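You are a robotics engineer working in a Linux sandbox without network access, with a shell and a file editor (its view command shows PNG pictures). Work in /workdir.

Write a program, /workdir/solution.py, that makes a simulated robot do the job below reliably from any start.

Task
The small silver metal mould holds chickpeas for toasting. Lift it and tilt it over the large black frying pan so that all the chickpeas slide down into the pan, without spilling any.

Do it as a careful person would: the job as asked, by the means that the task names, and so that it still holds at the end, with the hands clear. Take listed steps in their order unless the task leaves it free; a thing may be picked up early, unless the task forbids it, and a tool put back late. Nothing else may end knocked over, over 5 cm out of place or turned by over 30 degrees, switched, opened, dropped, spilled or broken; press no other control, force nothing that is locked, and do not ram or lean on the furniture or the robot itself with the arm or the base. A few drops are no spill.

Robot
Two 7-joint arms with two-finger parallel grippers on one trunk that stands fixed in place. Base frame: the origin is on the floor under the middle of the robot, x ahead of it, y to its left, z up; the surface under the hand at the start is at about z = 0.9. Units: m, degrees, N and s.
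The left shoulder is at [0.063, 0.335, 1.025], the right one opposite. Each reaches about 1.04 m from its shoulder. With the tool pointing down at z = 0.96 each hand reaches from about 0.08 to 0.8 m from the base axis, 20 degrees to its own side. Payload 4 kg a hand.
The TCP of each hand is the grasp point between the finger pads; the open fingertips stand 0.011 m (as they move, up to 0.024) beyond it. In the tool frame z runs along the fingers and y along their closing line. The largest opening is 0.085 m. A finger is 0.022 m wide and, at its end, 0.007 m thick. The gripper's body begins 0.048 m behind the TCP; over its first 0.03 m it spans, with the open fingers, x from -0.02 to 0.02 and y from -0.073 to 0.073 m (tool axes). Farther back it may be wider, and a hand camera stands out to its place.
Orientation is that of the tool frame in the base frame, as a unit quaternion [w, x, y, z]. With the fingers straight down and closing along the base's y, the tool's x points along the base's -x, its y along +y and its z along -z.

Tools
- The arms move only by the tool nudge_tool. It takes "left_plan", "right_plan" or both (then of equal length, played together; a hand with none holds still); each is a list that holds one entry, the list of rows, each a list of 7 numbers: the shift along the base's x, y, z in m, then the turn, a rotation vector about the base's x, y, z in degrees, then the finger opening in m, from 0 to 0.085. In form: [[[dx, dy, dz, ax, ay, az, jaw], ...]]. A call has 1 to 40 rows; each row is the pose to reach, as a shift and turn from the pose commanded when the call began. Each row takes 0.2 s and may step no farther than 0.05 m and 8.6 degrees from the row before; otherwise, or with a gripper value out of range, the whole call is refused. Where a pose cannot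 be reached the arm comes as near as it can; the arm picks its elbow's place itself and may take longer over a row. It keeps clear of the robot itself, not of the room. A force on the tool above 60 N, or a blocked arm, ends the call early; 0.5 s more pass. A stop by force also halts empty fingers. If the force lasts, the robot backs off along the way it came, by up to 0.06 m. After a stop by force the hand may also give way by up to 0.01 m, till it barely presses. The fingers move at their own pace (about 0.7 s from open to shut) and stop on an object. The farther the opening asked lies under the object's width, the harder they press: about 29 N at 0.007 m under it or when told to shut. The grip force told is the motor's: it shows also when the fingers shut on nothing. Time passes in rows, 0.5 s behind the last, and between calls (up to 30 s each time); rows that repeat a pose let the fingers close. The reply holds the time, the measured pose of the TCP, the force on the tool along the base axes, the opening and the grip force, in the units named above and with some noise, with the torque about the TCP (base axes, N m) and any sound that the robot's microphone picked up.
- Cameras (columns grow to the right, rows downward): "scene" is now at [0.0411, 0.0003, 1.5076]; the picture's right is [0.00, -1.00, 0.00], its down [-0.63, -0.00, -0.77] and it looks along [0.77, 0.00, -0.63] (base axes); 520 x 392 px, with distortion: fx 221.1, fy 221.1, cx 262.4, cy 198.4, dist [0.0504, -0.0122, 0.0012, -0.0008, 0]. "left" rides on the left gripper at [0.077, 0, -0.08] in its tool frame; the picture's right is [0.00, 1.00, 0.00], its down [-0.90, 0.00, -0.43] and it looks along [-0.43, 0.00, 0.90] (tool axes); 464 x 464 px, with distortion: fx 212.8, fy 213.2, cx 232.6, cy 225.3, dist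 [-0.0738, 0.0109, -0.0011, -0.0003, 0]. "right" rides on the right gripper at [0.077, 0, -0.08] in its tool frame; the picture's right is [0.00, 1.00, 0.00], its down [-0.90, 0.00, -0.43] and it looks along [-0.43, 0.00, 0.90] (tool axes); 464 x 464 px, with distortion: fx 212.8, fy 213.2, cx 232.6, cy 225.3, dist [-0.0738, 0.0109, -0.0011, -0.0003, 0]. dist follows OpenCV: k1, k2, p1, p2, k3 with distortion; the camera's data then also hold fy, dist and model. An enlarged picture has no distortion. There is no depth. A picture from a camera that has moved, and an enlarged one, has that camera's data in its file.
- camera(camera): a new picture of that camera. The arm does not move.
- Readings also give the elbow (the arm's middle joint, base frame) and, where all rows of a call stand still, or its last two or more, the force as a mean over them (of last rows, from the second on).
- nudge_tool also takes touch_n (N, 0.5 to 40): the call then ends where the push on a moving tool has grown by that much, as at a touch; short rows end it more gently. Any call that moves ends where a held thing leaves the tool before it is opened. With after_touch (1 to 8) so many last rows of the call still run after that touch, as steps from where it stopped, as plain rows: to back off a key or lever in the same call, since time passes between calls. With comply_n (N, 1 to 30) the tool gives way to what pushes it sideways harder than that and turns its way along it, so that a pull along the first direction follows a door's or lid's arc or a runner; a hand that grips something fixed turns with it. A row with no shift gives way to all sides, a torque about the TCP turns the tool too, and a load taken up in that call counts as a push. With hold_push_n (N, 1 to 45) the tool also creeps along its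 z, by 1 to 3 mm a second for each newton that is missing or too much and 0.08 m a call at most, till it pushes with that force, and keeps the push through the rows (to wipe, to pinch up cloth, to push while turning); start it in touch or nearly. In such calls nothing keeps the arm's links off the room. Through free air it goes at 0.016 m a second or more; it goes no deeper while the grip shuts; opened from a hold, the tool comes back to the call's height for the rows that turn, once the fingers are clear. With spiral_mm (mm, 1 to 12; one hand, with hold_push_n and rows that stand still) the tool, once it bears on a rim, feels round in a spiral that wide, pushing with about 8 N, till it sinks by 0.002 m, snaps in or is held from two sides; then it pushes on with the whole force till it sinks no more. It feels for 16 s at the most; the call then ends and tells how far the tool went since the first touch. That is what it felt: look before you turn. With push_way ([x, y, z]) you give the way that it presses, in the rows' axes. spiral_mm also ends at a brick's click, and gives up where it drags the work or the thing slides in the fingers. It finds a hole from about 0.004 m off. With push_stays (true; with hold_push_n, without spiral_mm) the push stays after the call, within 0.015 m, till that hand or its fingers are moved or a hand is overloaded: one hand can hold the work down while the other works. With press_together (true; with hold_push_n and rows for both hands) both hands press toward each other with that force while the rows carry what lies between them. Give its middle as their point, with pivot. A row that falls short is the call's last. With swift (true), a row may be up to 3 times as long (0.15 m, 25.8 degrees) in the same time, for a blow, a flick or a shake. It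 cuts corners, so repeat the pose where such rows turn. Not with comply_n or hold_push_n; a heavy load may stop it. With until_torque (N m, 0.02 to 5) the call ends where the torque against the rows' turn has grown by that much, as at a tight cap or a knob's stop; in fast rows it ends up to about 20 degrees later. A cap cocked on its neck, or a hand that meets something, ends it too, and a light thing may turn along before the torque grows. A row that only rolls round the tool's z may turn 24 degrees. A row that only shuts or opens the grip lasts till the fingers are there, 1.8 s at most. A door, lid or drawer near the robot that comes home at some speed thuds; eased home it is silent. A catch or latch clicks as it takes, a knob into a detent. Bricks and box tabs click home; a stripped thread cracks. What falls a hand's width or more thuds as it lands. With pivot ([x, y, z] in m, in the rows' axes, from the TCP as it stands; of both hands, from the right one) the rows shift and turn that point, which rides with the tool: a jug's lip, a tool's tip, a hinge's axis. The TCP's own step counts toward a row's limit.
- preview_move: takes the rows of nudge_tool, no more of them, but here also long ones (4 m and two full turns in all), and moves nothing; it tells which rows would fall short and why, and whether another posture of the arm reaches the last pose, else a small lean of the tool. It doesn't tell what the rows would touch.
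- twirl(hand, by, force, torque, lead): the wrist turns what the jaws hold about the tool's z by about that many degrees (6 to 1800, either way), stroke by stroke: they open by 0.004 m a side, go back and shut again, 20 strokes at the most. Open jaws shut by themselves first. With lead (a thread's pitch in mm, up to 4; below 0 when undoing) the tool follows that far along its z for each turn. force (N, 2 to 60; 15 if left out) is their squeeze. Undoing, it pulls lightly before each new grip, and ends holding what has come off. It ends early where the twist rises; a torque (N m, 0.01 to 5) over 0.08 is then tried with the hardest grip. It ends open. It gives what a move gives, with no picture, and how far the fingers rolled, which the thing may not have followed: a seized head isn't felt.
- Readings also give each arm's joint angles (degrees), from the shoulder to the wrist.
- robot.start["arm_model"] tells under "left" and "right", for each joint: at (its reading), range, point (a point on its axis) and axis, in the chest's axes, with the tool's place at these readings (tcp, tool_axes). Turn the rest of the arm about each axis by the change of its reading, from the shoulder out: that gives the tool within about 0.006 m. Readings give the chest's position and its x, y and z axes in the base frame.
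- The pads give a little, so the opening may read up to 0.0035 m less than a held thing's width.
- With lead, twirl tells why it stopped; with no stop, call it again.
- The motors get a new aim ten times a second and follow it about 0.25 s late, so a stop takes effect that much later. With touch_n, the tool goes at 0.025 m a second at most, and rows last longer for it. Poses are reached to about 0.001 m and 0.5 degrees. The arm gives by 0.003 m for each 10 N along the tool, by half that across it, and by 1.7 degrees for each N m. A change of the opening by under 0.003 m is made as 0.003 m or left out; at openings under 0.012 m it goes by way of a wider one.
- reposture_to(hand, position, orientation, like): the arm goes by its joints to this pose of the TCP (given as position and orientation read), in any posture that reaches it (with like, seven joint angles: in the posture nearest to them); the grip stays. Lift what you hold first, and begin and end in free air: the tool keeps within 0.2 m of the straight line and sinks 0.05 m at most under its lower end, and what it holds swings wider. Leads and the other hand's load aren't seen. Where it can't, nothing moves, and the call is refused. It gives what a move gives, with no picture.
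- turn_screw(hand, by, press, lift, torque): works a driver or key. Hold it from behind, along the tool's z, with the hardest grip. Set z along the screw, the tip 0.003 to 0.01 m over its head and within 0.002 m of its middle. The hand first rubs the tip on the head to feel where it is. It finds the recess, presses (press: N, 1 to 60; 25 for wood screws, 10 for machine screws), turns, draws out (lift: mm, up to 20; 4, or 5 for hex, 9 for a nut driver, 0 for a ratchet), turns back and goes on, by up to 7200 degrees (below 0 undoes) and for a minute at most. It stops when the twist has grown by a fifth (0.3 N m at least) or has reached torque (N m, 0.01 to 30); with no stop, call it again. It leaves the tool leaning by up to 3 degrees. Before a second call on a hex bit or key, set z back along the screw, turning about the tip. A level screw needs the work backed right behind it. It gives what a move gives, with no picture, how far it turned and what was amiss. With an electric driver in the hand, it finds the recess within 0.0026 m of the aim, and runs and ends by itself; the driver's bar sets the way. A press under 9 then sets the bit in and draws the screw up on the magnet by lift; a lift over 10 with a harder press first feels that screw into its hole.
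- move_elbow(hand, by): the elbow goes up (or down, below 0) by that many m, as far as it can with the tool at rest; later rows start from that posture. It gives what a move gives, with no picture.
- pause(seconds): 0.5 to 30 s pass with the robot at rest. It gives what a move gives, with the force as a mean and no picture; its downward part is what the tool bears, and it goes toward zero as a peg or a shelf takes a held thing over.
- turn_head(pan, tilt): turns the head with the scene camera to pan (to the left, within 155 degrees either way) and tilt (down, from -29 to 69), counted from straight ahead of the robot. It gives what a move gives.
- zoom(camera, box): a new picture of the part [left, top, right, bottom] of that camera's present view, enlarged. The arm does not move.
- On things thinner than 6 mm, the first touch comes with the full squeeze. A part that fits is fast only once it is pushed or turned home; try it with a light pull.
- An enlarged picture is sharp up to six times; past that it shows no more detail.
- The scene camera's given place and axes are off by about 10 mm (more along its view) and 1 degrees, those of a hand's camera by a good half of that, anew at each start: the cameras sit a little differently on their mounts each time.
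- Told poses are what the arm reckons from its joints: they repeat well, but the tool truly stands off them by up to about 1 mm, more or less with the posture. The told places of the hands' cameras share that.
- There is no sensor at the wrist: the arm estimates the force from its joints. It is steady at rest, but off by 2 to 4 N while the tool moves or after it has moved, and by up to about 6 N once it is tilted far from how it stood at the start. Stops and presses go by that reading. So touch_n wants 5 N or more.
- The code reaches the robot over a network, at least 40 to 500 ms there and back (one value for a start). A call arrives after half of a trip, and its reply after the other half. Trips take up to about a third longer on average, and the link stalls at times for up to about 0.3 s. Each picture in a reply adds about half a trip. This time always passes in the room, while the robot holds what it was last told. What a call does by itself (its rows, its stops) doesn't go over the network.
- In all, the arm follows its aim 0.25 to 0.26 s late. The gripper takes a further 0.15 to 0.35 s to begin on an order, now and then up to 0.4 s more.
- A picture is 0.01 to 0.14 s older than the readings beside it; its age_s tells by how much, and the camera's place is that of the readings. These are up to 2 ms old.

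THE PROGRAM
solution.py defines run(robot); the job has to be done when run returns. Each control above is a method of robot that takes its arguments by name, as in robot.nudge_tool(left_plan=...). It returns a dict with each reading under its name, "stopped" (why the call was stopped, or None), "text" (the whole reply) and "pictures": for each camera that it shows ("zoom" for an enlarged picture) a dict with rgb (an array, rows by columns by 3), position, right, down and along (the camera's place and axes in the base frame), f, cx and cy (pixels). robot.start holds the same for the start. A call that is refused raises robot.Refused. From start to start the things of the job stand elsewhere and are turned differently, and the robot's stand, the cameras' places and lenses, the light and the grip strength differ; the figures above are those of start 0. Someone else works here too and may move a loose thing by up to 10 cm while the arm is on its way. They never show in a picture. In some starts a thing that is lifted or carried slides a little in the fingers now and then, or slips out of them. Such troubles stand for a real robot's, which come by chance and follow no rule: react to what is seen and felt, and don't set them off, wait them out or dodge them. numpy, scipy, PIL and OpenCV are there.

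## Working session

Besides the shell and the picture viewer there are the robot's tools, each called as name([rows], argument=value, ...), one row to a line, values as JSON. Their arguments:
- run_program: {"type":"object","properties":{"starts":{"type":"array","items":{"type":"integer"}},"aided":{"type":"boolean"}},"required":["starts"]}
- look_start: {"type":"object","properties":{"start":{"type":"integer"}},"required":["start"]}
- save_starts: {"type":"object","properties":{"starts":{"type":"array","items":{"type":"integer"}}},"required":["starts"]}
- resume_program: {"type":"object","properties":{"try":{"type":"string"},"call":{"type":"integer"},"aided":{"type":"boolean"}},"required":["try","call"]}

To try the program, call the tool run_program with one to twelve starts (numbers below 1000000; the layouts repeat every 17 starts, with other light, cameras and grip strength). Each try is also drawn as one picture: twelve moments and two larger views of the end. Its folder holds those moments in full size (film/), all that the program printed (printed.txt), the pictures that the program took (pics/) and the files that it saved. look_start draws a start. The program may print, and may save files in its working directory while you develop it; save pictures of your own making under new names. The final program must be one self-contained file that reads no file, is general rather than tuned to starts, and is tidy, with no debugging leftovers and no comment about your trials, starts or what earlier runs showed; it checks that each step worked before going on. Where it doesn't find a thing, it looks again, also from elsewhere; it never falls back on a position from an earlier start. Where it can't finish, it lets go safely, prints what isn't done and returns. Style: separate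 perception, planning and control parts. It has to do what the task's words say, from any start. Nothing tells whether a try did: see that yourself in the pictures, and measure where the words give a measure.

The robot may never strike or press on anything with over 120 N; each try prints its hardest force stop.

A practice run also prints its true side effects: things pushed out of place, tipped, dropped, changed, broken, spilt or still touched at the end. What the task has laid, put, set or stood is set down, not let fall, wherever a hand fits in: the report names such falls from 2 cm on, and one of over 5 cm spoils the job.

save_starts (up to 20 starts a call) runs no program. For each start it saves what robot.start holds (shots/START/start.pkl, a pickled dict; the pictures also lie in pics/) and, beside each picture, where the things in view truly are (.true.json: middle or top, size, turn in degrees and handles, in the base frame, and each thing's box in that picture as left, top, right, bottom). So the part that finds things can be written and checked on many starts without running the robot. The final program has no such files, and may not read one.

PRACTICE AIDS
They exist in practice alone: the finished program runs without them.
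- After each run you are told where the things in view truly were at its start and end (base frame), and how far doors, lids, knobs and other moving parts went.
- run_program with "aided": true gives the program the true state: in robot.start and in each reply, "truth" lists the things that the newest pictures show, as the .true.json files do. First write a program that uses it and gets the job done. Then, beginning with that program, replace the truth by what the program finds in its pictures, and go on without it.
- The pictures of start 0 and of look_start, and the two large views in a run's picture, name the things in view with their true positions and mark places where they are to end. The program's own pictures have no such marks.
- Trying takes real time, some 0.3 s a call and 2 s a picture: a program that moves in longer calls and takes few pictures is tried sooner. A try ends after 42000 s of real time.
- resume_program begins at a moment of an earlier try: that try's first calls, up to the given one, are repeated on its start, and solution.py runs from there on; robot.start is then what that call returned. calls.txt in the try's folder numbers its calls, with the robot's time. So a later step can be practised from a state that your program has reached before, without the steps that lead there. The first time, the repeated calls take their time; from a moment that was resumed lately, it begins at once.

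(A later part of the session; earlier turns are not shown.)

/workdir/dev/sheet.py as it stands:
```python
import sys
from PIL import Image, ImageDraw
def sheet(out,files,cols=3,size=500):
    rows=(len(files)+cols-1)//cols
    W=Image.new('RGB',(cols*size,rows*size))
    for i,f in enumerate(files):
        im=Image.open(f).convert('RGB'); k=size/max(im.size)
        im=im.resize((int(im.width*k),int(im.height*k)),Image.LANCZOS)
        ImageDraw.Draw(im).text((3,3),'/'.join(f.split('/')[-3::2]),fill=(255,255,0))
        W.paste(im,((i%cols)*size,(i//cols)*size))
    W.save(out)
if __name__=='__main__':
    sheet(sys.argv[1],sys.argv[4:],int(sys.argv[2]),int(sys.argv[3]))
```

```bash
cd /workdir && cat dev/v1.py
```

```text
"""Pours the chickpeas from the small metal mould into the frying pan.

The head camera finds the rims of mould and pan, and the left hand's camera measures them.
The left hand takes the mould from the side at its rim, rolls it over with its lip just inside
the pan, makes sure that it is empty and stands it back where it was.
Lengths are in metres and angles in degrees, in the base frame unless said otherwise.
"""
from collections import namedtuple

import cv2
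import numpy as np
from scipy.ndimage import gaussian_filter1d
from scipy.optimize import least_squares
from scipy.spatial.transform import Rotation

Vessel = namedtuple("Vessel", "name radius height height_doubt thin_rim least_score")
Rim = namedtuple("Rim", "centre radius")
Pose = namedtuple("Pose", "position axes")

HAND = "left"
UP = np.array([0.0, 0.0, 1.0])
COUNTER_Z = 0.9
MOULD = Vessel("mould", radius=0.038, height=0.049, height_doubt=0.002, thin_rim=False, least_score=0.6)
PAN = Vessel("pan", radius=0.148, height=0.057, height_doubt=0.008, thin_rim=True, least_score=0.3)
CHICKPEA_AREA = 1.5e-4


class Setback(Exception):
    """A step did not work; the job can be taken up again after a new look."""


class GiveUp(Exception):
    """The job cannot be finished."""


# ---------------------------------------------------------------------------- perception

HEAD_POSES = [(0, 42), (30, 42), (-30, 42), (0, 58), (0, 28)]
WORK_AREA_MIDDLE, WORK_AREA_REACH = (0.65, 0.05), (0.4, 0.65)
MOUNT_DOUBT = np.array([0.005] * 3 + [0.009] * 3)


class View:
    """A picture with its camera; mount is the camera's shift and turn (rad) from its told place."""

    def __init__(self, picture, mount=(0.0,) * 6):
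        self.rgb = np.asarray(picture["rgb"], np.float32)
        self.position = np.array(picture["position"], float)
        self.axes = np.array([picture["right"], picture["down"], picture["along"]], float)
        self.focal = np.array([picture["f"], picture.get("fy", picture["f"])], float)
        self.middle = np.array([picture["cx"], picture["cy"]], float)
        self.distortion = picture.get("dist", (0.0,) * 5)
        self.size = np.array(self.rgb.shape[1::-1])
        self.mount = np.array(mount)

    def placement(self, mount):
        return self.position + mount[:3] @ self.axes, Rotation.from_rotvec(mount[3:]).as_matrix() @ self.axes

    def sight_lines(self, points):
        position, axes = self.placement(self.mount)
        return (points - position) @ axes.T

    def project(self, points):
        """The pixels of the points, and whether each lies in the picture."""
        local = self.sight_lines(points)
        x, y = np.moveaxis(np.clip(local[..., :2] / np.maximum(local[..., 2:], 1e-3), -1.6, 1.6), -1, 0)
        k1, k2, p1, p2, k3 = self.distortion
        r2 = x * x + y * y
        gain = 1 + r2 * (k1 + r2 * (k2 + r2 * k3))
        bent = np.stack([x * gain + 2 * p1 * x * y + p2 * (r2 + 2 * x * x),
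                         y * gain + 2 * p2 * x * y + p1 * (r2 + 2 * y * y)], -1)
        pixels = bent * self.focal + self.middle
        seen = (local[..., 2] > 0.02) & (r2 < 2.5) & np.all((pixels > 1) & (pixels < self.size - 2), -1)
        return pixels.astype(np.float32), seen

    def sample(self, points):
        pixels, seen = self.project(points)
        return cv2.remap(self.rgb, pixels, None, cv2.INTER_LINEAR, borderMode=cv2.BORDER_REPLICATE), seen

    def pixel_size(self, point):
        return np.linalg.norm(point - self.position) / self.focal[0]


def level_distance(a, b):
    return np.linalg.norm((a - b)[..., :2], axis=-1)


def level_grid(centre, reach, step):
    ticks = [np.arange(-int(r / step), int(r / step) + 1) * step for r in np.broadcast_to(reach, 2)]
    x, y = np.meshgrid(*ticks, indexing="ij")
    return centre + np.dstack([x, y, np.zeros_like(x)])


def brightness(rgb):
    return np.log(rgb.mean(-1) + 12)


def yellowness(rgb):
    return np.log(rgb[..., :2].mean(-1) + 10) - np.log(rgb[..., 2] + 10)


def colour_cast(view):
    """The yellowness of what is grey or white, as most of a kitchen is."""
    rgb = cv2.GaussianBlur(view.rgb, (0, 0), 2)[::4, ::4]
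    grey = rgb.mean(-1)
    usable = (grey >= np.median(grey)) & (rgb.max(-1) < 245)
    return np.median(yellowness(rgb)[usable]) if usable.any() else 0.0


def find_rims(view, vessel, around, reach, count=1):
    """The best (score, rim) matches within reach of a point, seen on the level plane through it.

    The score is the share of the circle along which an edge runs.
    """
    step = max(vessel.radius / 45, 0.6 * view.pixel_size(around))
    grid = level_grid(around, np.add(reach, 1.2 * vessel.radius), step)
    rgb, seen = view.sample(grid)
    grey = cv2.GaussianBlur(brightness(rgb), (0, 0), 0.8)
    slope = (cv2.Sobel(grey, -1, 0, 1) + 1j * cv2.Sobel(grey, -1, 1, 0)) / 8 * seen
    edges = slope ** 2 / (np.abs(slope) ** 2 + 0.02 ** 2)
    ticks = np.arange(-int(1.2 * vessel.radius / step), int(1.2 * vessel.radius / step) + 1)
    offsets = ticks[:, None] + 1j * ticks
    radii = vessel.radius * np.linspace(0.91, 1.09, 7)
    scores = []
    for radius in radii:
        band = np.exp(-0.5 * (np.abs(offsets) - radius / step) ** 2)
        ring = band / band.sum() * np.exp(2j * np.angle(offsets))
        scores.append(sum(cv2.filter2D(np.float32(part(edges)), -1, np.float32(part(ring)),
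                                       borderType=cv2.BORDER_CONSTANT) for part in (np.real, np.imag)))
    score, size = np.max(scores, 0), np.argmax(scores, 0)
    score[np.any(np.abs(grid - around)[..., :2] > reach, -1)] = -1
    matches = []
    for _ in range(count):
        best = np.unravel_index(np.argmax(score), score.shape)
        matches.append((float(score[best]), Rim(grid[best], radii[size[best]])))
        score[level_distance(grid, grid[best]) < vessel.radius] = -1
    return matches


def find_rim(view, vessel, around, reach):
    """The vessel's rim near a point, or None."""
    score, rim = find_rims(view, vessel, around, reach)[0]
    return rim if score >= vessel.least_score else None


def trace_rim(view, vessel, rim):
    """Sight lines, in the camera's axes, to the points of the edge that runs along a rough rim."""
    pixel = view.pixel_size(rim.centre)
    angles = np.linspace(0, 2 * np.pi, 240, endpoint=False)
    spokes = np.column_stack([np.cos(angles), np.sin(angles), np.zeros_like(angles)])
    radii = rim.radius + np.linspace(-1, 1, 41) * max(3 * pixel, 0.06 * vessel.radius)
    points = rim.centre + spokes[:, None] * radii[:, None]
    rgb, seen = view.sample(points)
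    grey = gaussian_filter1d(brightness(rgb), 1, axis=0, mode="wrap")
    blur = 0.6 * pixel / (radii[1] - radii[0])
    if vessel.thin_rim:
        strength = -gaussian_filter1d(grey, blur, order=2, mode="nearest") * blur ** 2
    else:
        strength = np.abs(gaussian_filter1d(grey, blur, order=1, mode="nearest")) * blur
    peak = strength.argmax(1)
    keep = seen.all(1) & (peak > 2) & (peak < len(radii) - 3) & (strength.max(1) > 0.02)
    return view.sight_lines(points[keep, peak[keep]])


def fit_rim(vessel, sightings, mount, calibrate):
    """Fits one level circle to the rims in (view, rough rim) pairs from the hand's camera.

    With calibrate, the camera's mounting error is fitted too. Gives the rim, that error and the
    share of the edge points that agree with the fit.
    """
    traces = [(view, trace_rim(view, vessel, rim), view.pixel_size(rim.centre)) for view, rim in sightings]
    usual = np.array([COUNTER_Z + vessel.height, vessel.radius])
    doubt = np.array([vessel.height_doubt, 0.02 * vessel.radius])

    def misses_px(x):
        misses = []
        for view, lines, pixel in traces:
            position, axes = view.placement(x[4:] if calibrate else mount)
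            rays = lines @ axes
            hits = position + rays * ((x[2] - position[2]) / rays[:, 2:])
            misses.append((level_distance(hits, x[:3]) - x[3]) / pixel)
        return np.concatenate(misses)

    def residuals(x):
        miss = misses_px(x)
        priors = [(x[2:4] - usual) / doubt] + ([x[4:] / MOUNT_DOUBT] if calibrate else [])
        return np.concatenate([0.3 * miss / (1 + miss ** 2) ** 0.35, *priors])

    rough = sightings[-1][1]
    x = least_squares(residuals, np.r_[rough.centre, rough.radius, mount if calibrate else []], x_scale=0.001).x
    misses = misses_px(x)
    return Rim(x[:3], x[3]), (x[4:] if calibrate else mount), np.sum(np.abs(misses) < 1.5) / max(len(misses), 60)


def chickpeas_within(view, rim):
    """The area of cream colour that is seen through a rim, counted in chickpeas."""
    step = rim.radius / 50
    grid = level_grid(rim.centre, rim.radius, step)
    rgb, seen = view.sample(grid)
    cream = yellowness(cv2.GaussianBlur(rgb, (0, 0), 2)) - colour_cast(view) > 0.065
    inside = seen & (level_distance(grid, rim.centre) < 0.9 * rim.radius)
    return np.sum(cream & inside) * step ** 2 / CHICKPEA_AREA


def is_dark_within(view, rim):
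    rgb, _ = view.sample(level_grid(rim.centre, 0.6 * rim.radius, rim.radius / 20))
    return np.median(rgb) < 0.6 * np.percentile(view.rgb, 95)


def new_chickpeas(before, after, pan):
    """Cream patches that have turned up between two like pictures, in chickpeas: in the pan, outside it."""
    step = 0.002
    grid = level_grid(pan.centre, 2.2 * pan.radius, step)
    old, new = (cv2.GaussianBlur(view.sample(grid)[0], (0, 0), 1) for view in (before, after))
    seen = before.project(grid)[1] & after.project(grid)[1]
    gain = brightness(new) - cv2.dilate(brightness(old), np.ones((3, 3)))
    fresh = seen & (gain - np.median(gain[seen]) > 0.5) & (yellowness(new) - colour_cast(after) > 0.04)
    fresh = cv2.morphologyEx(fresh.astype(np.uint8), cv2.MORPH_OPEN, np.ones((3, 3))) > 0
    inside = level_distance(grid, pan.centre) < pan.radius
    return [np.sum(fresh & part) * step ** 2 / CHICKPEA_AREA for part in (inside, ~inside)]


class Eyes:
    """Takes the pictures, and keeps what is known of the hand camera's mounting error."""

    def __init__(self, robot):
        self.robot = robot
        self.mount = np.zeros(6)
        self.head = None

    def hand_view(self):
        return View(self.robot.camera(camera=HAND)["pictures"][HAND], self.mount)

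    def scene_view(self, head):
        if head != self.head:
            self.robot.turn_head(pan=head[0], tilt=head[1])
            self.head = head
        return View(self.robot.camera(camera="scene")["pictures"]["scene"])

    def enlarged(self, scene, rim):
        """A close view of a rim and its surroundings in the present scene view."""
        half_width = np.clip(2.4 * rim.radius / scene.pixel_size(rim.centre), 45, 150)
        half = half_width * scene.size / scene.size[0]
        middle = np.clip(scene.project(rim.centre)[0], half, scene.size - half)
        box = [int(edge) for edge in (*(middle - half), *(middle + half))]
        return View(self.robot.zoom(camera="scene", box=box)["pictures"]["zoom"])

    def search(self, vessel, looks_right):
        """Looks over the counter for a vessel, with the head turned one way after another."""
        middle = np.array([*WORK_AREA_MIDDLE, COUNTER_Z + vessel.height])
        for head in HEAD_POSES:
            scene = self.scene_view(head)
            for _, candidate in find_rims(scene, vessel, middle, WORK_AREA_REACH, count=3):
                close = self.enlarged(scene, candidate)
                rim = find_rim(close, vessel, candidate.centre, vessel.radius / 2)
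                if rim and looks_right(close, rim):
                    return rim, close
        raise GiveUp(f"the {vessel.name} is not to be seen standing on the counter")

    def measure(self, vessel, sightings, calibrate=False):
        rim, mount, agreement = fit_rim(vessel, sightings, self.mount, calibrate)
        if agreement < 0.6 or np.any(np.abs(mount) > 4 * MOUNT_DOUBT):
            raise Setback(f"the pictures of the {vessel.name} do not agree")
        self.mount = mount
        return rim


# ------------------------------------------------------------------------------ planning

WRIST_BEHIND_TCP = 0.31
WRIST_NEAREST, WRIST_FARTHEST = 0.29, 0.716
# Joint angles of a posture that leaves the last joint room to roll the mould over.
READY_JOINTS = [-42.0, 4.0, 0.0, 116.0, 111.0, -76.0, -63.0]
GRASP_PITCH = 15
GRASP_UNDER_RIM, GRASP_PAST_MIDDLE = 0.004, 0.002
STAND_OFF = 0.075
CARRY_Z = COUNTER_Z + 0.19
# Balls (middle in the tool frame, radius) round what stands out from the hand: camera and knuckles.
HAND_PARTS = [((0.085, 0, -0.096), 0.027), ((0, 0.064, -0.052), 0.007), ((0, -0.064, -0.052), 0.007)]
HAND_OVER_PAN_RIM, LIP_UNDER_PAN_RIM = 0.006, 0.01
POUR_TILT = 122


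def level_way(heading):
    return np.array([np.cos(np.radians(heading)), np.sin(np.radians(heading)), 0.0])


def bearing(origin, point):
    return np.degrees(np.arctan2(point[1] - origin[1], point[0] - origin[0]))


def at_height(point, z):
    return np.array([point[0], point[1], z])


def tool_axes(heading, pitch, roll=0.0):
    """Fingers along the heading and pitched down by so much; with no roll the camera is on top."""
    level = np.column_stack([UP, level_way(-90), level_way(0)])
    return Rotation.from_euler("ZYX", [heading, pitch, roll], degrees=True).as_matrix() @ level


def wrist_distance(shoulder, pose):
    return np.linalg.norm(pose.position - WRIST_BEHIND_TCP * pose.axes[:, 2] - shoulder)


def between(a, b, share):
    turn = Rotation.from_matrix(b.axes @ a.axes.T).as_rotvec()
    return Pose(a.position + share * (b.position - a.position),
                Rotation.from_rotvec(share * turn).as_matrix() @ a.axes)


def difference(a, b):
    """The shift and the turn (a rotation vector) that lead from one pose to another."""
    return b.position - a.position, Rotation.from_matrix(b.axes @ a.axes.T).as_rotvec(degrees=True)


def straight_path(start, goals, step, turn):
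    """Poses along straight lines through the goals, at most step and turn apart."""
    path = []
    for goal in goals:
        shift, rotation = difference(start, goal)
        count = int(max(1, np.ceil(np.linalg.norm(shift) / step), np.ceil(np.linalg.norm(rotation) / turn)))
        path += [between(start, goal, k / count) for k in range(1, count + 1)]
        start = goal
    return path


def swing_aside(pose, shoulder, heading):
    """A path that turns the whole arm about its shoulder till the hand stands at that heading."""
    turns = Rotation.from_rotvec(np.outer(np.linspace(0, heading - bearing(shoulder, pose.position), 17)[1:], UP),
                                 degrees=True).as_matrix()
    return [Pose(shoulder + turn @ (pose.position - shoulder), turn @ pose.axes) for turn in turns]


def ready_pose(shoulder):
    return Pose(shoulder + [0.42, 0, 0.13], tool_axes(-45, 25))


def grasp_pose(centre, heading, back=0.0, up=0.0):
    position = centre + (GRASP_PAST_MIDDLE - back) * level_way(heading) + (up - GRASP_UNDER_RIM) * UP
    return Pose(position, tool_axes(heading, GRASP_PITCH))
< truncated lines 343-380 >
...= [(0.07, pitch) for pitch in range(40, 33, -1)]
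        choices += [(back, 34) for back in np.linspace(0.07, 0.3, 12)]
        choices += [(0.3, pitch) for pitch in range(33, 14, -1)] + [(0.4, 15), (0.5, 15)]
        for back, self.pitch in choices:
            self.spot = beside - back * pan.radius * level_way(ahead)
            self.heading = bearing(shoulder, self.spot)
            if wrist_distance(shoulder, self.leaning()) < WRIST_FARTHEST:
                return
        raise GiveUp("the pan is out of reach")

    def viewing_pose(self):
        return Pose(self.spot - 0.22 * level_way(self.heading) + 0.155 * UP, tool_axes(self.heading, GRASP_PITCH))

    def upright(self):
        return Pose(self.spot + 0.1 * UP, tool_axes(self.heading, GRASP_PITCH))

    def leaning(self):
        return Pose(self.spot + 0.085 * UP, tool_axes(self.heading, self.pitch, 30))

    def tilted(self, tilt, pitch=None):
        """The pose in which the mould leans by that much from upright."""
        pitch = self.pitch if pitch is None else pitch
        tilt_rad, pitch_rad, held_rad = np.radians([tilt, pitch, GRASP_PITCH])
        cosine = (np.cos(tilt_rad) - np.sin(pitch_rad) * np.sin(held_rad)) / (np.cos(pitch_rad) * np.cos(held_rad))
        heading = self.heading - np.interp(tilt, [45, 70], [0, self.TURN_IN])
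        axes = tool_axes(heading, pitch, np.degrees(np.arccos(np.clip(cosine, -0.98, 1))))
        for_hand = HAND_OVER_PAN_RIM + max(radius - axes[2] @ middle for middle, radius in HAND_PARTS)
        for_lip = MOULD.radius * np.sin(tilt_rad) - LIP_UNDER_PAN_RIM
        for_base = np.interp(tilt, [45, 75], [0.075, 0.028], right=0)
        return Pose(self.spot + max(for_hand, for_lip, for_base) * UP, axes)

    def tilting(self, first, last):
        return [self.tilted(tilt) for tilt in np.linspace(first, last, int(abs(last - first) / 3) + 1)]

    def shaking_out(self):
        """A steeper tilt with short jogs along the mould's axis, for chickpeas that cling."""
        steep = self.tilted(140, min(self.pitch, 24))
        mouth = steep.axes @ [np.cos(np.radians(GRASP_PITCH)), 0, -np.sin(np.radians(GRASP_PITCH))]
        return [steep] + [Pose(steep.position - 0.008 * mouth, steep.axes), steep] * 4


# ------------------------------------------------------------------------------- control

JAW_OPEN, JAW_SHUT = 0.085, 0.059
LEAST_HELD_GAP = 0.062
MOST_ROWS = 40


class Arm:
    """Moves one arm along paths of poses, and watches that it gets there and keeps its hold."""

    def __init__(self, robot, side):
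        self.robot, self.side = robot, side
        chest = np.array(robot.start["chest position"])
        self.shoulder = chest + np.array(robot.start["arm_model"][side]["point"][1]) @ robot.start["chest axes"]
        self.reading = robot.start
        self.aim = self.pose
        self.jaw = JAW_OPEN
        self.holding = False

    @property
    def pose(self):
        w, x, y, z = self.reading[f"{self.side}_orientation"]
        return Pose(np.array(self.reading[f"{self.side}_position"]), Rotation.from_quat([x, y, z, w]).as_matrix())

    @property
    def gap(self):
        return self.reading[f"{self.side}_finger_gap"]

    @property
    def joints(self):
        return list(self.reading[f"{self.side}_joint angles"])

    def is_at(self, pose):
        shift, turn = difference(self.pose, pose)
        return np.linalg.norm(shift) < 0.005 and np.linalg.norm(turn) < 3

    def follow(self, path, **options):
        """Plays the path, one pose a row. Tells whether a touch or a force ended it early."""
        for first in range(0, len(path), MOST_ROWS):
            part = path[first:first + MOST_ROWS]
            rows = [[*map(float, np.concatenate(difference(self.aim, pose))), self.jaw] for pose in part]
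            self.reading = self.robot.nudge_tool(**{f"{self.side}_plan": [rows]}, **options)
            stopped, arrived = bool(self.reading["stopped"]), self.is_at(part[-1])
            self.aim = part[-1] if arrived and not stopped else self.pose
            if self.holding and self.gap < LEAST_HELD_GAP:
                self.holding = False
                raise Setback("the mould has left the fingers")
            if stopped:
                return True
            if not arrived:
                raise Setback(f"the {self.side} arm falls short of its pose")
        return False

    def move(self, *goals, step=0.03, turn=5.0, **options):
        if self.follow(straight_path(self.aim, goals, step, turn), **options):
            raise Setback(f"the {self.side} arm was stopped: {self.reading['stopped']}")

    def feel_towards(self, goal, force):
        """Creeps towards the goal, and tells whether it has touched something on the way."""
        return self.follow(straight_path(self.aim, [goal], 0.003, 2.0), touch_n=force)

    def rise(self, z):
        if self.aim.position[2] < z:
            self.move(Pose(at_height(self.aim.position, z), self.aim.axes), step=0.02)

    def reposture(self, pose, joints):
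        x, y, z, w = map(float, Rotation.from_matrix(pose.axes).as_quat())
        self.reading = self.robot.reposture_to(hand=self.side, position=pose.position.tolist(),
                                               orientation=[w, x, y, z], like=joints)
        self.aim = self.pose
        if not self.is_at(pose):
            raise Setback(f"the {self.side} arm did not take up its posture")

    def pinch(self):
        self.jaw = JAW_SHUT
        self.follow([self.aim] * 3)
        self.holding = self.gap >= LEAST_HELD_GAP
        if not self.holding:
            raise Setback("the fingers have shut on nothing")

    def release(self):
        self.jaw, self.holding = JAW_OPEN, False
        for _ in range(3):
            self.follow([self.aim] * 2)
            if self.gap > JAW_OPEN - 0.002:
                return
        raise Setback("the fingers do not open")


class Job:
    """The steps of the job, each with its check, and what is known so far."""

    ATTEMPTS = 8

    def __init__(self, robot):
        self.eyes = Eyes(robot)
        self.arm, self.idle_arm = Arm(robot, HAND), Arm(robot, "right")
        self.parking = None
        self.mould = None
        self.pan = None
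        self.pan_before = None
        self.home = None
        self.heading = None
        self.emptied = False
        self.stood_back = False

    def carry_out(self):
        self.clear_the_view()
        self.pan, self.pan_before = self.eyes.search(PAN, is_dark_within)
        for _ in range(self.ATTEMPTS):
            try:
                self.go_on()
                return
            except Setback as setback:
                print(f"Setback: {setback}.")
                self.back_off()
        raise GiveUp("there were too many setbacks")

    def go_on(self):
        """Does the steps that are still to do."""
        if not self.arm.holding:
            self.pick_up()
        if not self.emptied:
            self.pour()
        self.stand_back()

    def back_off(self):
        """Brings the hand straight up into free air; an empty hand opens first."""
        try:
            if not self.arm.holding:
                self.arm.release()
                self.arm.rise(self.arm.aim.position[2] + 0.02)
            self.arm.rise(CARRY_Z)
        except Setback as setback:
            print(f"Setback while backing off: {setback}.")

    def clear_the_view(self):
        for arm, heading in ((self.idle_arm, -45), (self.arm, 45)):
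            arm.move(*swing_aside(arm.aim, arm.shoulder, heading), step=0.045, turn=8)
        self.parking = self.arm.aim, self.arm.joints

    def is_the_mould(self, view, rim):
        return self.emptied or chickpeas_within(view, rim) > 1

    def search_for_mould(self):
        """Finds the mould with the head camera, with the arm out of the way."""
        ready = ready_pose(self.arm.shoulder)
        if not self.arm.is_at(self.parking[0]):
            self.arm.move(ready)
            self.arm.reposture(*self.parking)
        self.mould, _ = self.eyes.search(MOULD, self.is_the_mould)
        self.arm.reposture(ready, READY_JOINTS)

    def sight_mould(self, tolerance):
        """A view of the mould and its rim in it; it has to be where it is expected."""
        view, expected = self.eyes.hand_view(), self.mould.centre
        rim = find_rim(view, MOULD, expected, 0.14)
        self.mould = rim if rim and self.is_the_mould(view, rim) else None
        if self.mould is None:
            raise Setback("the hand's camera does not see the mould")
        if level_distance(rim.centre, expected) > tolerance:
            raise Setback("the mould is not where it was expected")
        return view, rim

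    def reach_round_mould(self):
        """Measures the mould ever more closely while the open fingers come to lie either side of it."""
        if self.mould is None:
            self.search_for_mould()
        self.heading = grasp_heading(self.arm.shoulder, self.mould.centre)
        sightings = []
        for pose, tolerance in zip(mould_viewing_poses(self.mould.centre, self.heading), (0.06, 0.025)):
            self.arm.move(pose, turn=7)
            sightings.append(self.sight_mould(tolerance))
        self.mould = self.eyes.measure(MOULD, sightings, calibrate=True)
        for up, options in ((0.065, {"turn": 7}), (0.0, {"step": 0.01, "touch_n": 12})):
            self.arm.move(grasp_pose(self.mould.centre, self.heading, STAND_OFF, up), **options)
            sightings.append(self.sight_mould(0.008))
            self.mould = self.eyes.measure(MOULD, sightings, calibrate=True)
        self.arm.move(grasp_pose(self.mould.centre, self.heading), step=0.01)
        height = self.mould.centre[2]
        self.mould = self.eyes.measure(MOULD, [self.sight_mould(0.007)])
        self.mould = self.mould._replace(centre=at_height(self.mould.centre, height))

    def take_hold(self):
        """Pinches the rim, and turns round it till the fingers lie across its widest, where they hold best."""
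        first_heading = self.heading
        for tries_left in range(4, -1, -1):
            self.arm.move(grasp_pose(self.mould.centre, self.heading), step=0.005, turn=4)
            self.arm.pinch()
            turn = turn_to_widest(self.arm.gap)
            print(f"The fingers span {1000 * self.arm.gap:.1f} mm of the mould.")
            if turn < 9 or not tries_left:
                return
            self.arm.release()
            self.heading += turn if self.heading < first_heading else -turn

    def pick_up(self):
        self.reach_round_mould()
        self.take_hold()
        if self.home is None:
            self.home = self.mould.centre
        self.arm.rise(CARRY_Z)
        self.look_into_held_mould()

    def look_into_held_mould(self):
        """How many chickpeas' worth of cream colour the upright mould in the hand shows."""
        view = self.eyes.hand_view()
        score, rim = find_rims(view, MOULD, self.arm.pose.position + GRASP_UNDER_RIM * UP, 0.03)[0]
        if score < 0.25:
            raise Setback("the mould is not seen upright between the fingers")
        return chickpeas_within(view, rim)

    def sight_pan(self, reach):
        view = self.eyes.hand_view()
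        rim = find_rim(view, PAN, self.pan.centre, reach)
        if rim is None:
            raise Setback("the hand's camera does not see the pan where it was expected")
        self.pan = rim
        return view, rim

    def bring_over_pan(self):
        """Measures the pan on the way to it and again from just above it."""
        self.arm.move(PourPlan(self.arm.shoulder, self.pan).viewing_pose(), turn=4)
        sightings = [self.sight_pan(0.16)]
        plan = PourPlan(self.arm.shoulder, self.pan)
        self.arm.move(plan.upright(), plan.leaning(), step=0.025, turn=4)
        sightings.append(self.sight_pan(0.03))
        self.pan = self.eyes.measure(PAN, sightings)
        return PourPlan(self.arm.shoulder, self.pan)

    def pour(self):
        plan = self.bring_over_pan()
        for shake in (False, True, True):
            self.arm.move(*plan.tilting(45, 75), step=0.008, turn=4, touch_n=15)
            self.arm.move(*plan.tilting(75, POUR_TILT), step=0.005, turn=2.8, touch_n=15)
            if shake:
                self.arm.move(*plan.shaking_out(), step=0.01, turn=4)
            self.arm.move(*[self.arm.aim] * 6)
            self.arm.move(*plan.tilting(POUR_TILT, 45), plan.leaning(), plan.upright(), step=0.015, turn=8)
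            if self.look_into_held_mould() < 0.2:
                self.emptied = True
                self.arm.move(plan.viewing_pose())
                return
            print("Some chickpeas are still in the mould.")
            self.arm.move(plan.leaning())
        raise GiveUp("some chickpeas do not leave the mould")

    def stand_back(self):
        """Stands the mould on the place that it came from, lets go and sees that it stands."""
        self.arm.rise(CARRY_Z)
        above = grasp_pose(self.home, self.heading, up=CARRY_Z - self.home[2])
        self.arm.move(above, turn=4)
        self.arm.move(grasp_pose(self.home, self.heading, up=0.028), step=0.02)
        for _ in range(3):
            self.arm.feel_towards(grasp_pose(self.home, self.heading, up=-0.01), force=6)
            if self.arm.pose.position[2] < self.home[2] + 0.002:
                break
        self.arm.release()
        self.mould = Rim(self.home, MOULD.radius)
        self.arm.move(grasp_pose(self.home, self.heading, back=0.03, up=0.07), step=0.015)
        self.sight_mould(0.04)
        self.stood_back = True
        self.arm.rise(CARRY_Z)

    def withdraw(self):
        """Leaves the mould standing if it is still held, and takes the hand away."""
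        if self.arm.holding:
            self.stand_back()
        self.back_off()
        if self.parking and not self.arm.is_at(self.parking[0]):
            self.arm.move(ready_pose(self.arm.shoulder))

    def report(self):
        if not self.emptied:
            print("Not done: the chickpeas have not all been poured.")
        if self.home is not None and not self.stood_back:
            print("Not done: the mould has not been seen standing in its place again.")
        if self.emptied:
            pan, view = self.eyes.search(PAN, is_dark_within)
            inside, outside = new_chickpeas(self.pan_before, view, pan)
            print(f"debug {inside:.1f} {outside:.2f}")
            if inside < 1:
                print("Not done: no chickpeas are seen in the pan.")
            elif outside > 0.4:
                print("The chickpeas are poured, but some seem to lie outside the pan.")
            else:
                print("The mould is empty and the chickpeas lie in the pan.")


def run(robot):
    job = Job(robot)
    for part in (job.carry_out, job.withdraw, job.report):
        try:
            part()
        except (GiveUp, Setback, robot.Refused) as trouble:
            print(f"Could not go on: {trouble}.")
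```

```bash
cd /workdir && ls runs/011_start8 runs/011_start8/pics; cat solution.py; cat runs/011_start8/printed.txt
```

```text
runs/011_start8:
calls.txt
film
film.png
pics
printed.txt
solution.py

runs/011_start8/pics:
042_left.json
042_left.png
043_zoom.json
043_zoom.png
044_left.json
044_left.png
ROWS=[[0.0, 0.0, 0.0, -1.5902773407317584e-15, 0.0, 0.0, 0.059], [0.0, 0.0, 0.00015755543291406937, 1.1340913502014165, -1.1058437947428774, -1.3291332036691743, 0.059], [0.0, 0.0, 0.00031511086582824976, 2.268182700402834, -2.211687589485751, -2.6582664073383446, 0.059], [0.0, 0.0, 0.0003449296483089004, 3.410989007064235, -3.3260292715646007, -3.9976133720043094, 0.059], [0.0, 0.0, 0.000374748430789551, 4.553795313725632, -4.440370953643454, -5.33696033667028, 0.059], [0.0, 0.0, 0.00027333492670789106, 5.707921692452336, -5.565750751344334, -6.689574207610815, 0.059], [0.0, 0.0, 0.0001719214226261201, 6.862048071179043, -6.691130549045212, -8.04218807855134, 0.059], [0.0, 0.0, -4.0487747430151266e-05, 8.030445343481539, -7.830425785836094, -9.411527161701853, 0.059], [0.0, 0.0, -0.0002528969174864226, 9.198842615784034, -8.969721022626977, -10.780866244852358, 0.059], [0.0, 0.0, -0.0002365782209846623, 10.38496496670056, -10.126299847898771, -12.170978778500812, 0.059], [0.0, 0.0, -0.00022025952448290198, 11.571087317617074, -11.28287867317056, -13.561091312149262, 0.059], [0.0, 0.0, -0.00026074547900534206, 12.779106222085302, -12.460808660204691, -14.976866184520528, 0.059], [0.0, 0.0, -0.00030123143352789317, 13.987125126553527, -13.63873864723882, -16.392641056891797, 0.059], [0.0, 0.0, -0.0003984009892744611, 15.222235745000305, -14.843085557201425, -17.840166895873306, 0.059], [0.0, 0.0, -0.000495570545021029, 16.457346363447087, -16.047432467164036, -19.287692734854808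, 0.059], [0.0, 0.0, -0.0006491331727089822, 17.726229026116265, -17.284710238941692, -20.774798758733937, 0.059], [0.0, 0.0, -0.0008026958003970464, 18.99511168878544, -18.521988010719337, -22.26190478261306, 0.059], [0.0, 0.0, -0.0010121923599213378, 20.306664171670878, -19.80087279757613, -23.79901901335663, 0.059], [0.0, 0.0, -0.0012216889194457403, 21.618216654556303, -21.079757584432915, -25.33613324410018, 0.059], [0.0, 0.0, -0.0014864930326712322, 22.98478711731115, -22.412289982328318, -26.93772748682004, 0.059], [0.0, 0.0, -0.0017512971458966131, 24.35135758006599, -23.744822380223727, -28.539321729539914, 0.059], [0.0, 0.0, -0.002070617069478864, 25.79097675784483, -25.148584020991755, -30.226527658308285, 0.059], [0.0, 0.0, -0.0023899369930610037, 27.230595935623683, -26.552345661759787, -31.91373358707669, 0.059], [0.0, 0.0, -0.002638524321484814, 28.25781190185603, -27.553976087666044, -33.117610900677604, 0.059], [0.0, 0.0, -0.0028871116499087357, 29.285027868088378, -28.555606513572297, -34.32148821427851, 0.059], [0.0, 0.0, -0.003135698978332546, 30.312243834320725, -29.557236939478546, -35.525365527879444, 0.059], [0.0, 0.0, -0.003419250429684495, 31.43917942333595, -30.656103206262138, -36.84611231736037, 0.059], [0.0, 0.0, -0.003702801881036333, 32.56611501235117, -31.75496947304572, -38.16685910684128, 0.059], [0.0, 0.0, -0.003986353332388282, 33.69305060136638, -32.8538357398293, -39.48760589632217, 0.059], [0.0, 0.0, -0.0025915975822328186, 34.98416904581775, -34.11279545222022, -41.0007718278719, 0.059], [0.0, 0.0, -0.0011968418320773555, 36.27528749026911, -35.37175516461114, -42.5139377594216, 0.059], [0.0, 0.0, 0.00019791391807810754, 37.566405934720464, -36.63071487700205, -44.0271036909713, 0.059], [0.0, 0.0, 0.001235114269253046, 38.78724391565863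, -37.821144647379114, -45.457902273887186, 0.059], [0.0, 0.0, 0.0022723146204280953, 40.008081896596785, -39.011574417756165, -46.888700856803034, 0.059], [0.0, 0.0, 0.0033095149716031447, 41.228919877534935, -40.202004188133216, -48.31949943971889, 0.059], [0.0, 0.0, 0.004346715322778083, 42.449757858473106, -41.392433958510274, -49.75029802263477, 0.059]]

import numpy as np
from scipy.spatial.transform import Rotation as Rot
N=99
def inhand(r):
    w,x,y,z=r['left_orientation']; t=[t for t in r['truth'] if t['name']=='flan mould']
    print(r['left_finger_gap'],r['left_position'],t and (Rot.from_quat([x,y,z,w]).inv().apply(np.array(t[0]['centre'])-r['left_position'])*1000).round(1),t and t[0]['tilt'])
def run(robot):
    inhand(robot.start)
    r=robot.nudge_tool(left_plan=[ROWS[:N]],touch_n=15); inhand(r)
    robot.camera(camera='left'); robot.zoom(camera='scene',box=[240,130,420,265]); robot.camera(camera='left')
0.0756 [0.7166, -0.1636, 0.9845] [-23.6   0.4   2.9] 75
0.0756 [0.7167, -0.1635, 0.9887] [-22.    1.5   3.2] 122
```

```bash
cd /workdir && sed -n 338,385p dev/v1.py; cp dev/v1.py solution.py; python dev/sheet.py /tmp/a.png 3 520 runs/011_start8/pics/042_left.png runs/011_start8/pics/043_zoom.png runs/011_start8/pics/044_left.png
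```

```text
def grasp_pose(centre, heading, back=0.0, up=0.0):
    position = centre + (GRASP_PAST_MIDDLE - back) * level_way(heading) + (up - GRASP_UNDER_RIM) * UP
    return Pose(position, tool_axes(heading, GRASP_PITCH))


def grasp_heading(shoulder, centre):
    """A heading for the grasp, from which the hand can still turn 20 degrees left or 30 right."""
    heading = bearing(shoulder, centre) - 10
    for _ in range(100):
        if wrist_distance(shoulder, grasp_pose(centre, heading)) > WRIST_NEAREST:
            break
        heading -= 1
    return heading - 20


def mould_viewing_poses(centre, heading):
    """Two views with the hand rolled either way, which shows up the camera's mounting error."""
    poses = [tool_axes(heading - 12 * side, 48, 45 * side) for side in (1, -1)]
    return [Pose(centre - 0.13 * axes[:, 2] + 0.01 * UP, axes) for axes in poses]


def turn_to_widest(gap):
    """How far the hand must turn, one way or the other, to pinch the faceted rim across its widest."""
    return min(30.0, np.degrees(np.arccos(min(1.0, gap / (2 * MOULD.radius)))))


class PourPlan:
    """Poses for pouring into a pan by rolling the hand to the right, as low as the hand allows.

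    The hand comes straight from the shoulder, so that the wrist passes its stretched posture
    without having to spin; only then does it turn a little, to keep its camera over the pan.
    """

    TURN_IN = 7

    def __init__(self, shoulder, pan):
        self.pan = pan
        ahead = bearing(shoulder, pan.centre) - self.TURN_IN
        beside = pan.centre + 0.28 * pan.radius * level_way(ahead - 90)
        # A steep hand can go lowest; pouring nearer to the robot leaves the reach for it.
        choices = [(0.07, pitch) for pitch in range(40, 33, -1)]
        choices += [(back, 34) for back in np.linspace(0.07, 0.3, 12)]
        choices += [(0.3, pitch) for pitch in range(33, 14, -1)] + [(0.4, 15), (0.5, 15)]
        for back, self.pitch in choices:
            self.spot = beside - back * pan.radius * level_way(ahead)
            self.heading = bearing(shoulder, self.spot)
            if wrist_distance(shoulder, self.leaning()) < WRIST_FARTHEST:
```

View /tmp/a.png

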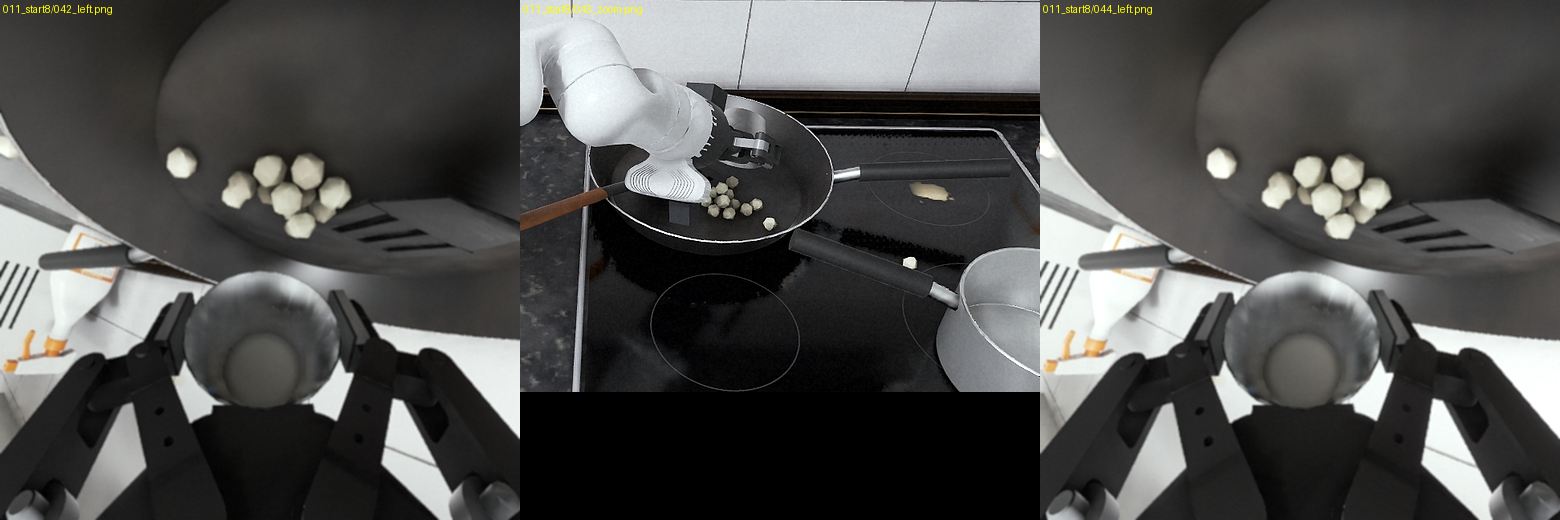

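```bash
cd /workdir && sed 's/^N=99/N=20/' runs/011_start8/solution.py > solution.py && cat runs/010_start8/calls.txt | sed -n 26,36p
```

```text
26 55.9 s nudge_tool
27 56.0 s camera
28 60.8 s nudge_tool
29 60.9 s camera
30 66.2 s nudge_tool
31 73.9 s nudge_tool
32 75.7 s nudge_tool
33 83.2 s nudge_tool
34 83.3 s camera
35 85.5 s nudge_tool
36 91.5 s nudge_tool
```

resume_program(try="010_start8", call=30, aided=true)

```text
start 8: the program ran to its end; ended at 71 s after 4 calls; force stops 0; side effects: flanera tipped; flanera is still touched; picture: runs/012_start8/film.png
truly, at the start (base frame, m): flan mould middle [0.33, 0.142, 0.924], turned -46.0 degrees; large frying pan middle [0.737, -0.233, 0.951], turned -98.0 degrees; saucepan middle [0.501, -0.352, 0.967], turned 75.0 degrees; oven function knob middle [0.312, -0.173, 0.8], turned to 0.0 degrees (shut 0.0, open 180.0); oven temperature knob middle [0.312, -0.243, 0.8], turned to 0.0 degrees (shut 0.0, open 275.0); dishwasher half load button middle [0.288, 0.189, 0.783], slid to -0.0 (shut 0.0, open 0.002); dishwasher delay button middle [0.288, 0.226, 0.783], slid to -0.0 (shut 0.0, open 0.002); front left ring knob middle [0.312, -0.323, 0.8], turned to 0.0 degrees (shut 0.0, open 240.0); dishwasher start button middle [0.288, 0.091, 0.783], slid to -0.0 (shut 0.0, open 0.002)
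truly, at the end (base frame, m): flan mould middle [0.738, -0.157, 0.99], turned -92.0 degrees; large frying pan middle [0.737, -0.233, 0.951], turned -98.0 degrees; slotted turner middle [0.685, -0.025, 0.951], turned -49.0 degrees; saucepan middle [0.501, -0.352, 0.967], turned 75.0 degrees; sponge middle [0.36, -0.7, 0.916]; front right ring knob middle [0.312, -0.53, 0.8], turned to 0.0 degrees (shut 0.0, open 240.0); microwave door middle [0.478, -0.884, 1.051], turned to 0.0 degrees (shut 0.0, open 100.0); back right ring knob middle [0.312, -0.461, 0.8], turned to 0.0 degrees (shut 0.0, open 240.0); back left ring knob middle [0.312, -0.392, 0.8], turned to 0.0 degrees (shut 0.0, open 240.0); oven function knob middle [0.312, -0.173, 0.8], turned to 0.0 degrees (shut 0.0, open 180.0)
truly, parts that move: oven function knob turns from 0 (shut) to 180 (open) degrees: 0 at the start, 0 to 0 on the way, 0 at the end; oven temperature knob turns from 0 (shut) to 275 (open) degrees: 0 at the start, 0 to 0 on the way, 0 at the end; dishwasher half load button slides from 0 (shut) to 2 (open) mm: -0 at the start, -0 to -0 on the way, -0 at the end; dishwasher delay button slides from 0 (shut) to 2 (open) mm: -0 at the start, -0 to -0 on the way, -0 at the end; front left ring knob turns from 0 (shut) to 240 (open) degrees: 0 at the start, 0 to 0 on the way, 0 at the end; dishwasher start button slides from 0 (shut) to 2 (open) mm: -0 at the start, -0 to -0 on the way, -0 at the end; front right ring knob turns from 0 (shut) to 240 (open) degrees: 0 at the start, 0 to 0 on the way, 0 at the end; microwave door turns from 0 (shut) to 100 (open) degrees: 0 at the start, 0 to 0 on the way, 0 at the end
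0.0756 [0.7166, -0.1636, 0.9845] [-23.6   0.4   2.9] 75
0.0756 [0.7167, -0.1638, 0.9821] [-23.1   1.5   3.6] 105
```

```bash
cd /workdir && python dev/sheet.py /tmp/a.png 3 520 runs/012_start8/pics/*_left.png runs/012_start8/pics/*zoom.png; sed 's/^N=99/N=12/' runs/011_start8/solution.py > solution.py
```

```text
(no output)
```

View /tmp/a.png

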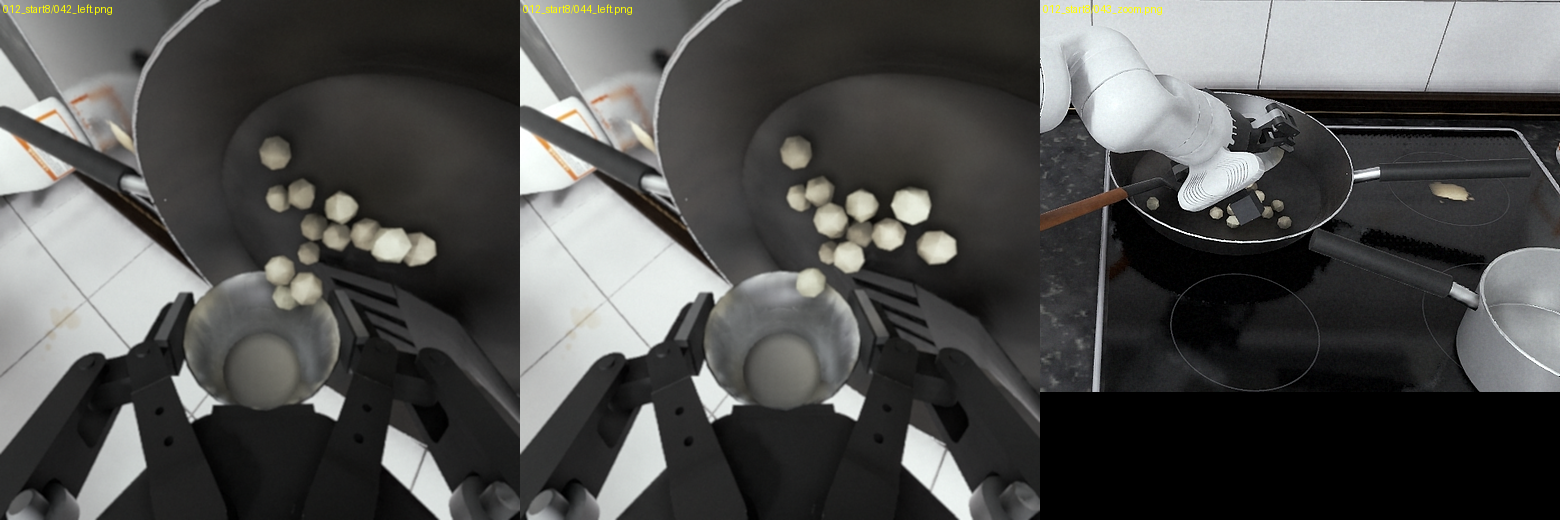

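```bash
cd /workdir && sed 's/^N=99/N=23/' runs/011_start8/solution.py > solution.py
```

```text
(no output)
```

resume_program(try="010_start8", call=30)

```text
start 8: the program crashed; ended at 66 s after 0 calls; force stops 0; side effects: flanera tipped; flanera is still touched; picture: runs/013_start8/film.png
truly, at the start (base frame, m): flan mould middle [0.33, 0.142, 0.924], turned -46.0 degrees; large frying pan middle [0.737, -0.233, 0.951], turned -98.0 degrees; saucepan middle [0.501, -0.352, 0.967], turned 75.0 degrees; oven function knob middle [0.312, -0.173, 0.8], turned to 0.0 degrees (shut 0.0, open 180.0); oven temperature knob middle [0.312, -0.243, 0.8], turned to 0.0 degrees (shut 0.0, open 275.0); dishwasher half load button middle [0.288, 0.189, 0.783], slid to -0.0 (shut 0.0, open 0.002); dishwasher delay button middle [0.288, 0.226, 0.783], slid to -0.0 (shut 0.0, open 0.002); front left ring knob middle [0.312, -0.323, 0.8], turned to 0.0 degrees (shut 0.0, open 240.0); dishwasher start button middle [0.288, 0.091, 0.783], slid to -0.0 (shut 0.0, open 0.002)
truly, at the end (base frame, m): flan mould middle [0.733, -0.147, 0.98], turned -32.0 degrees; large frying pan middle [0.737, -0.233, 0.951], turned -98.0 degrees; slotted turner middle [0.685, -0.025, 0.951], turned -49.0 degrees; saucepan middle [0.501, -0.352, 0.967], turned 75.0 degrees; sponge middle [0.36, -0.7, 0.916]; front right ring knob middle [0.312, -0.53, 0.8], turned to 0.0 degrees (shut 0.0, open 240.0); microwave door middle [0.478, -0.884, 1.051], turned to 0.0 degrees (shut 0.0, open 100.0); back right ring knob middle [0.312, -0.461, 0.8], turned to 0.0 degrees (shut 0.0, open 240.0); back left ring knob middle [0.312, -0.392, 0.8], turned to 0.0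 degrees (shut 0.0, open 240.0); oven function knob middle [0.312, -0.173, 0.8], turned to 0.0 degrees (shut 0.0, open 180.0)
truly, parts that move: oven function knob turns from 0 (shut) to 180 (open) degrees: 0 at the start, 0 to 0 on the way, 0 at the end; oven temperature knob turns from 0 (shut) to 275 (open) degrees: 0 at the start, 0 to 0 on the way, 0 at the end; dishwasher half load button slides from 0 (shut) to 2 (open) mm: -0 at the start, -0 to -0 on the way, -0 at the end; dishwasher delay button slides from 0 (shut) to 2 (open) mm: -0 at the start, -0 to -0 on the way, -0 at the end; front left ring knob turns from 0 (shut) to 240 (open) degrees: 0 at the start, 0 to 0 on the way, 0 at the end; dishwasher start button slides from 0 (shut) to 2 (open) mm: -0 at the start, -0 to -0 on the way, -0 at the end; front right ring knob turns from 0 (shut) to 240 (open) degrees: 0 at the start, 0 to 0 on the way, 0 at the end; microwave door turns from 0 (shut) to 100 (open) degrees: 0 at the start, 0 to 0 on the way, 0 at the end
Traceback (most recent call last):
  File "solution.py", line 10, in run
    inhand(robot.start)
    ~~~~~~^^^^^^^^^^^^^
  File "solution.py", line 7, in inhand
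    w,x,y,z=r['left_orientation']; t=[t for t in r['truth'] if t['name']=='flan mould']
                                                 ~^^^^^^^^^
KeyError: 'truth'
```

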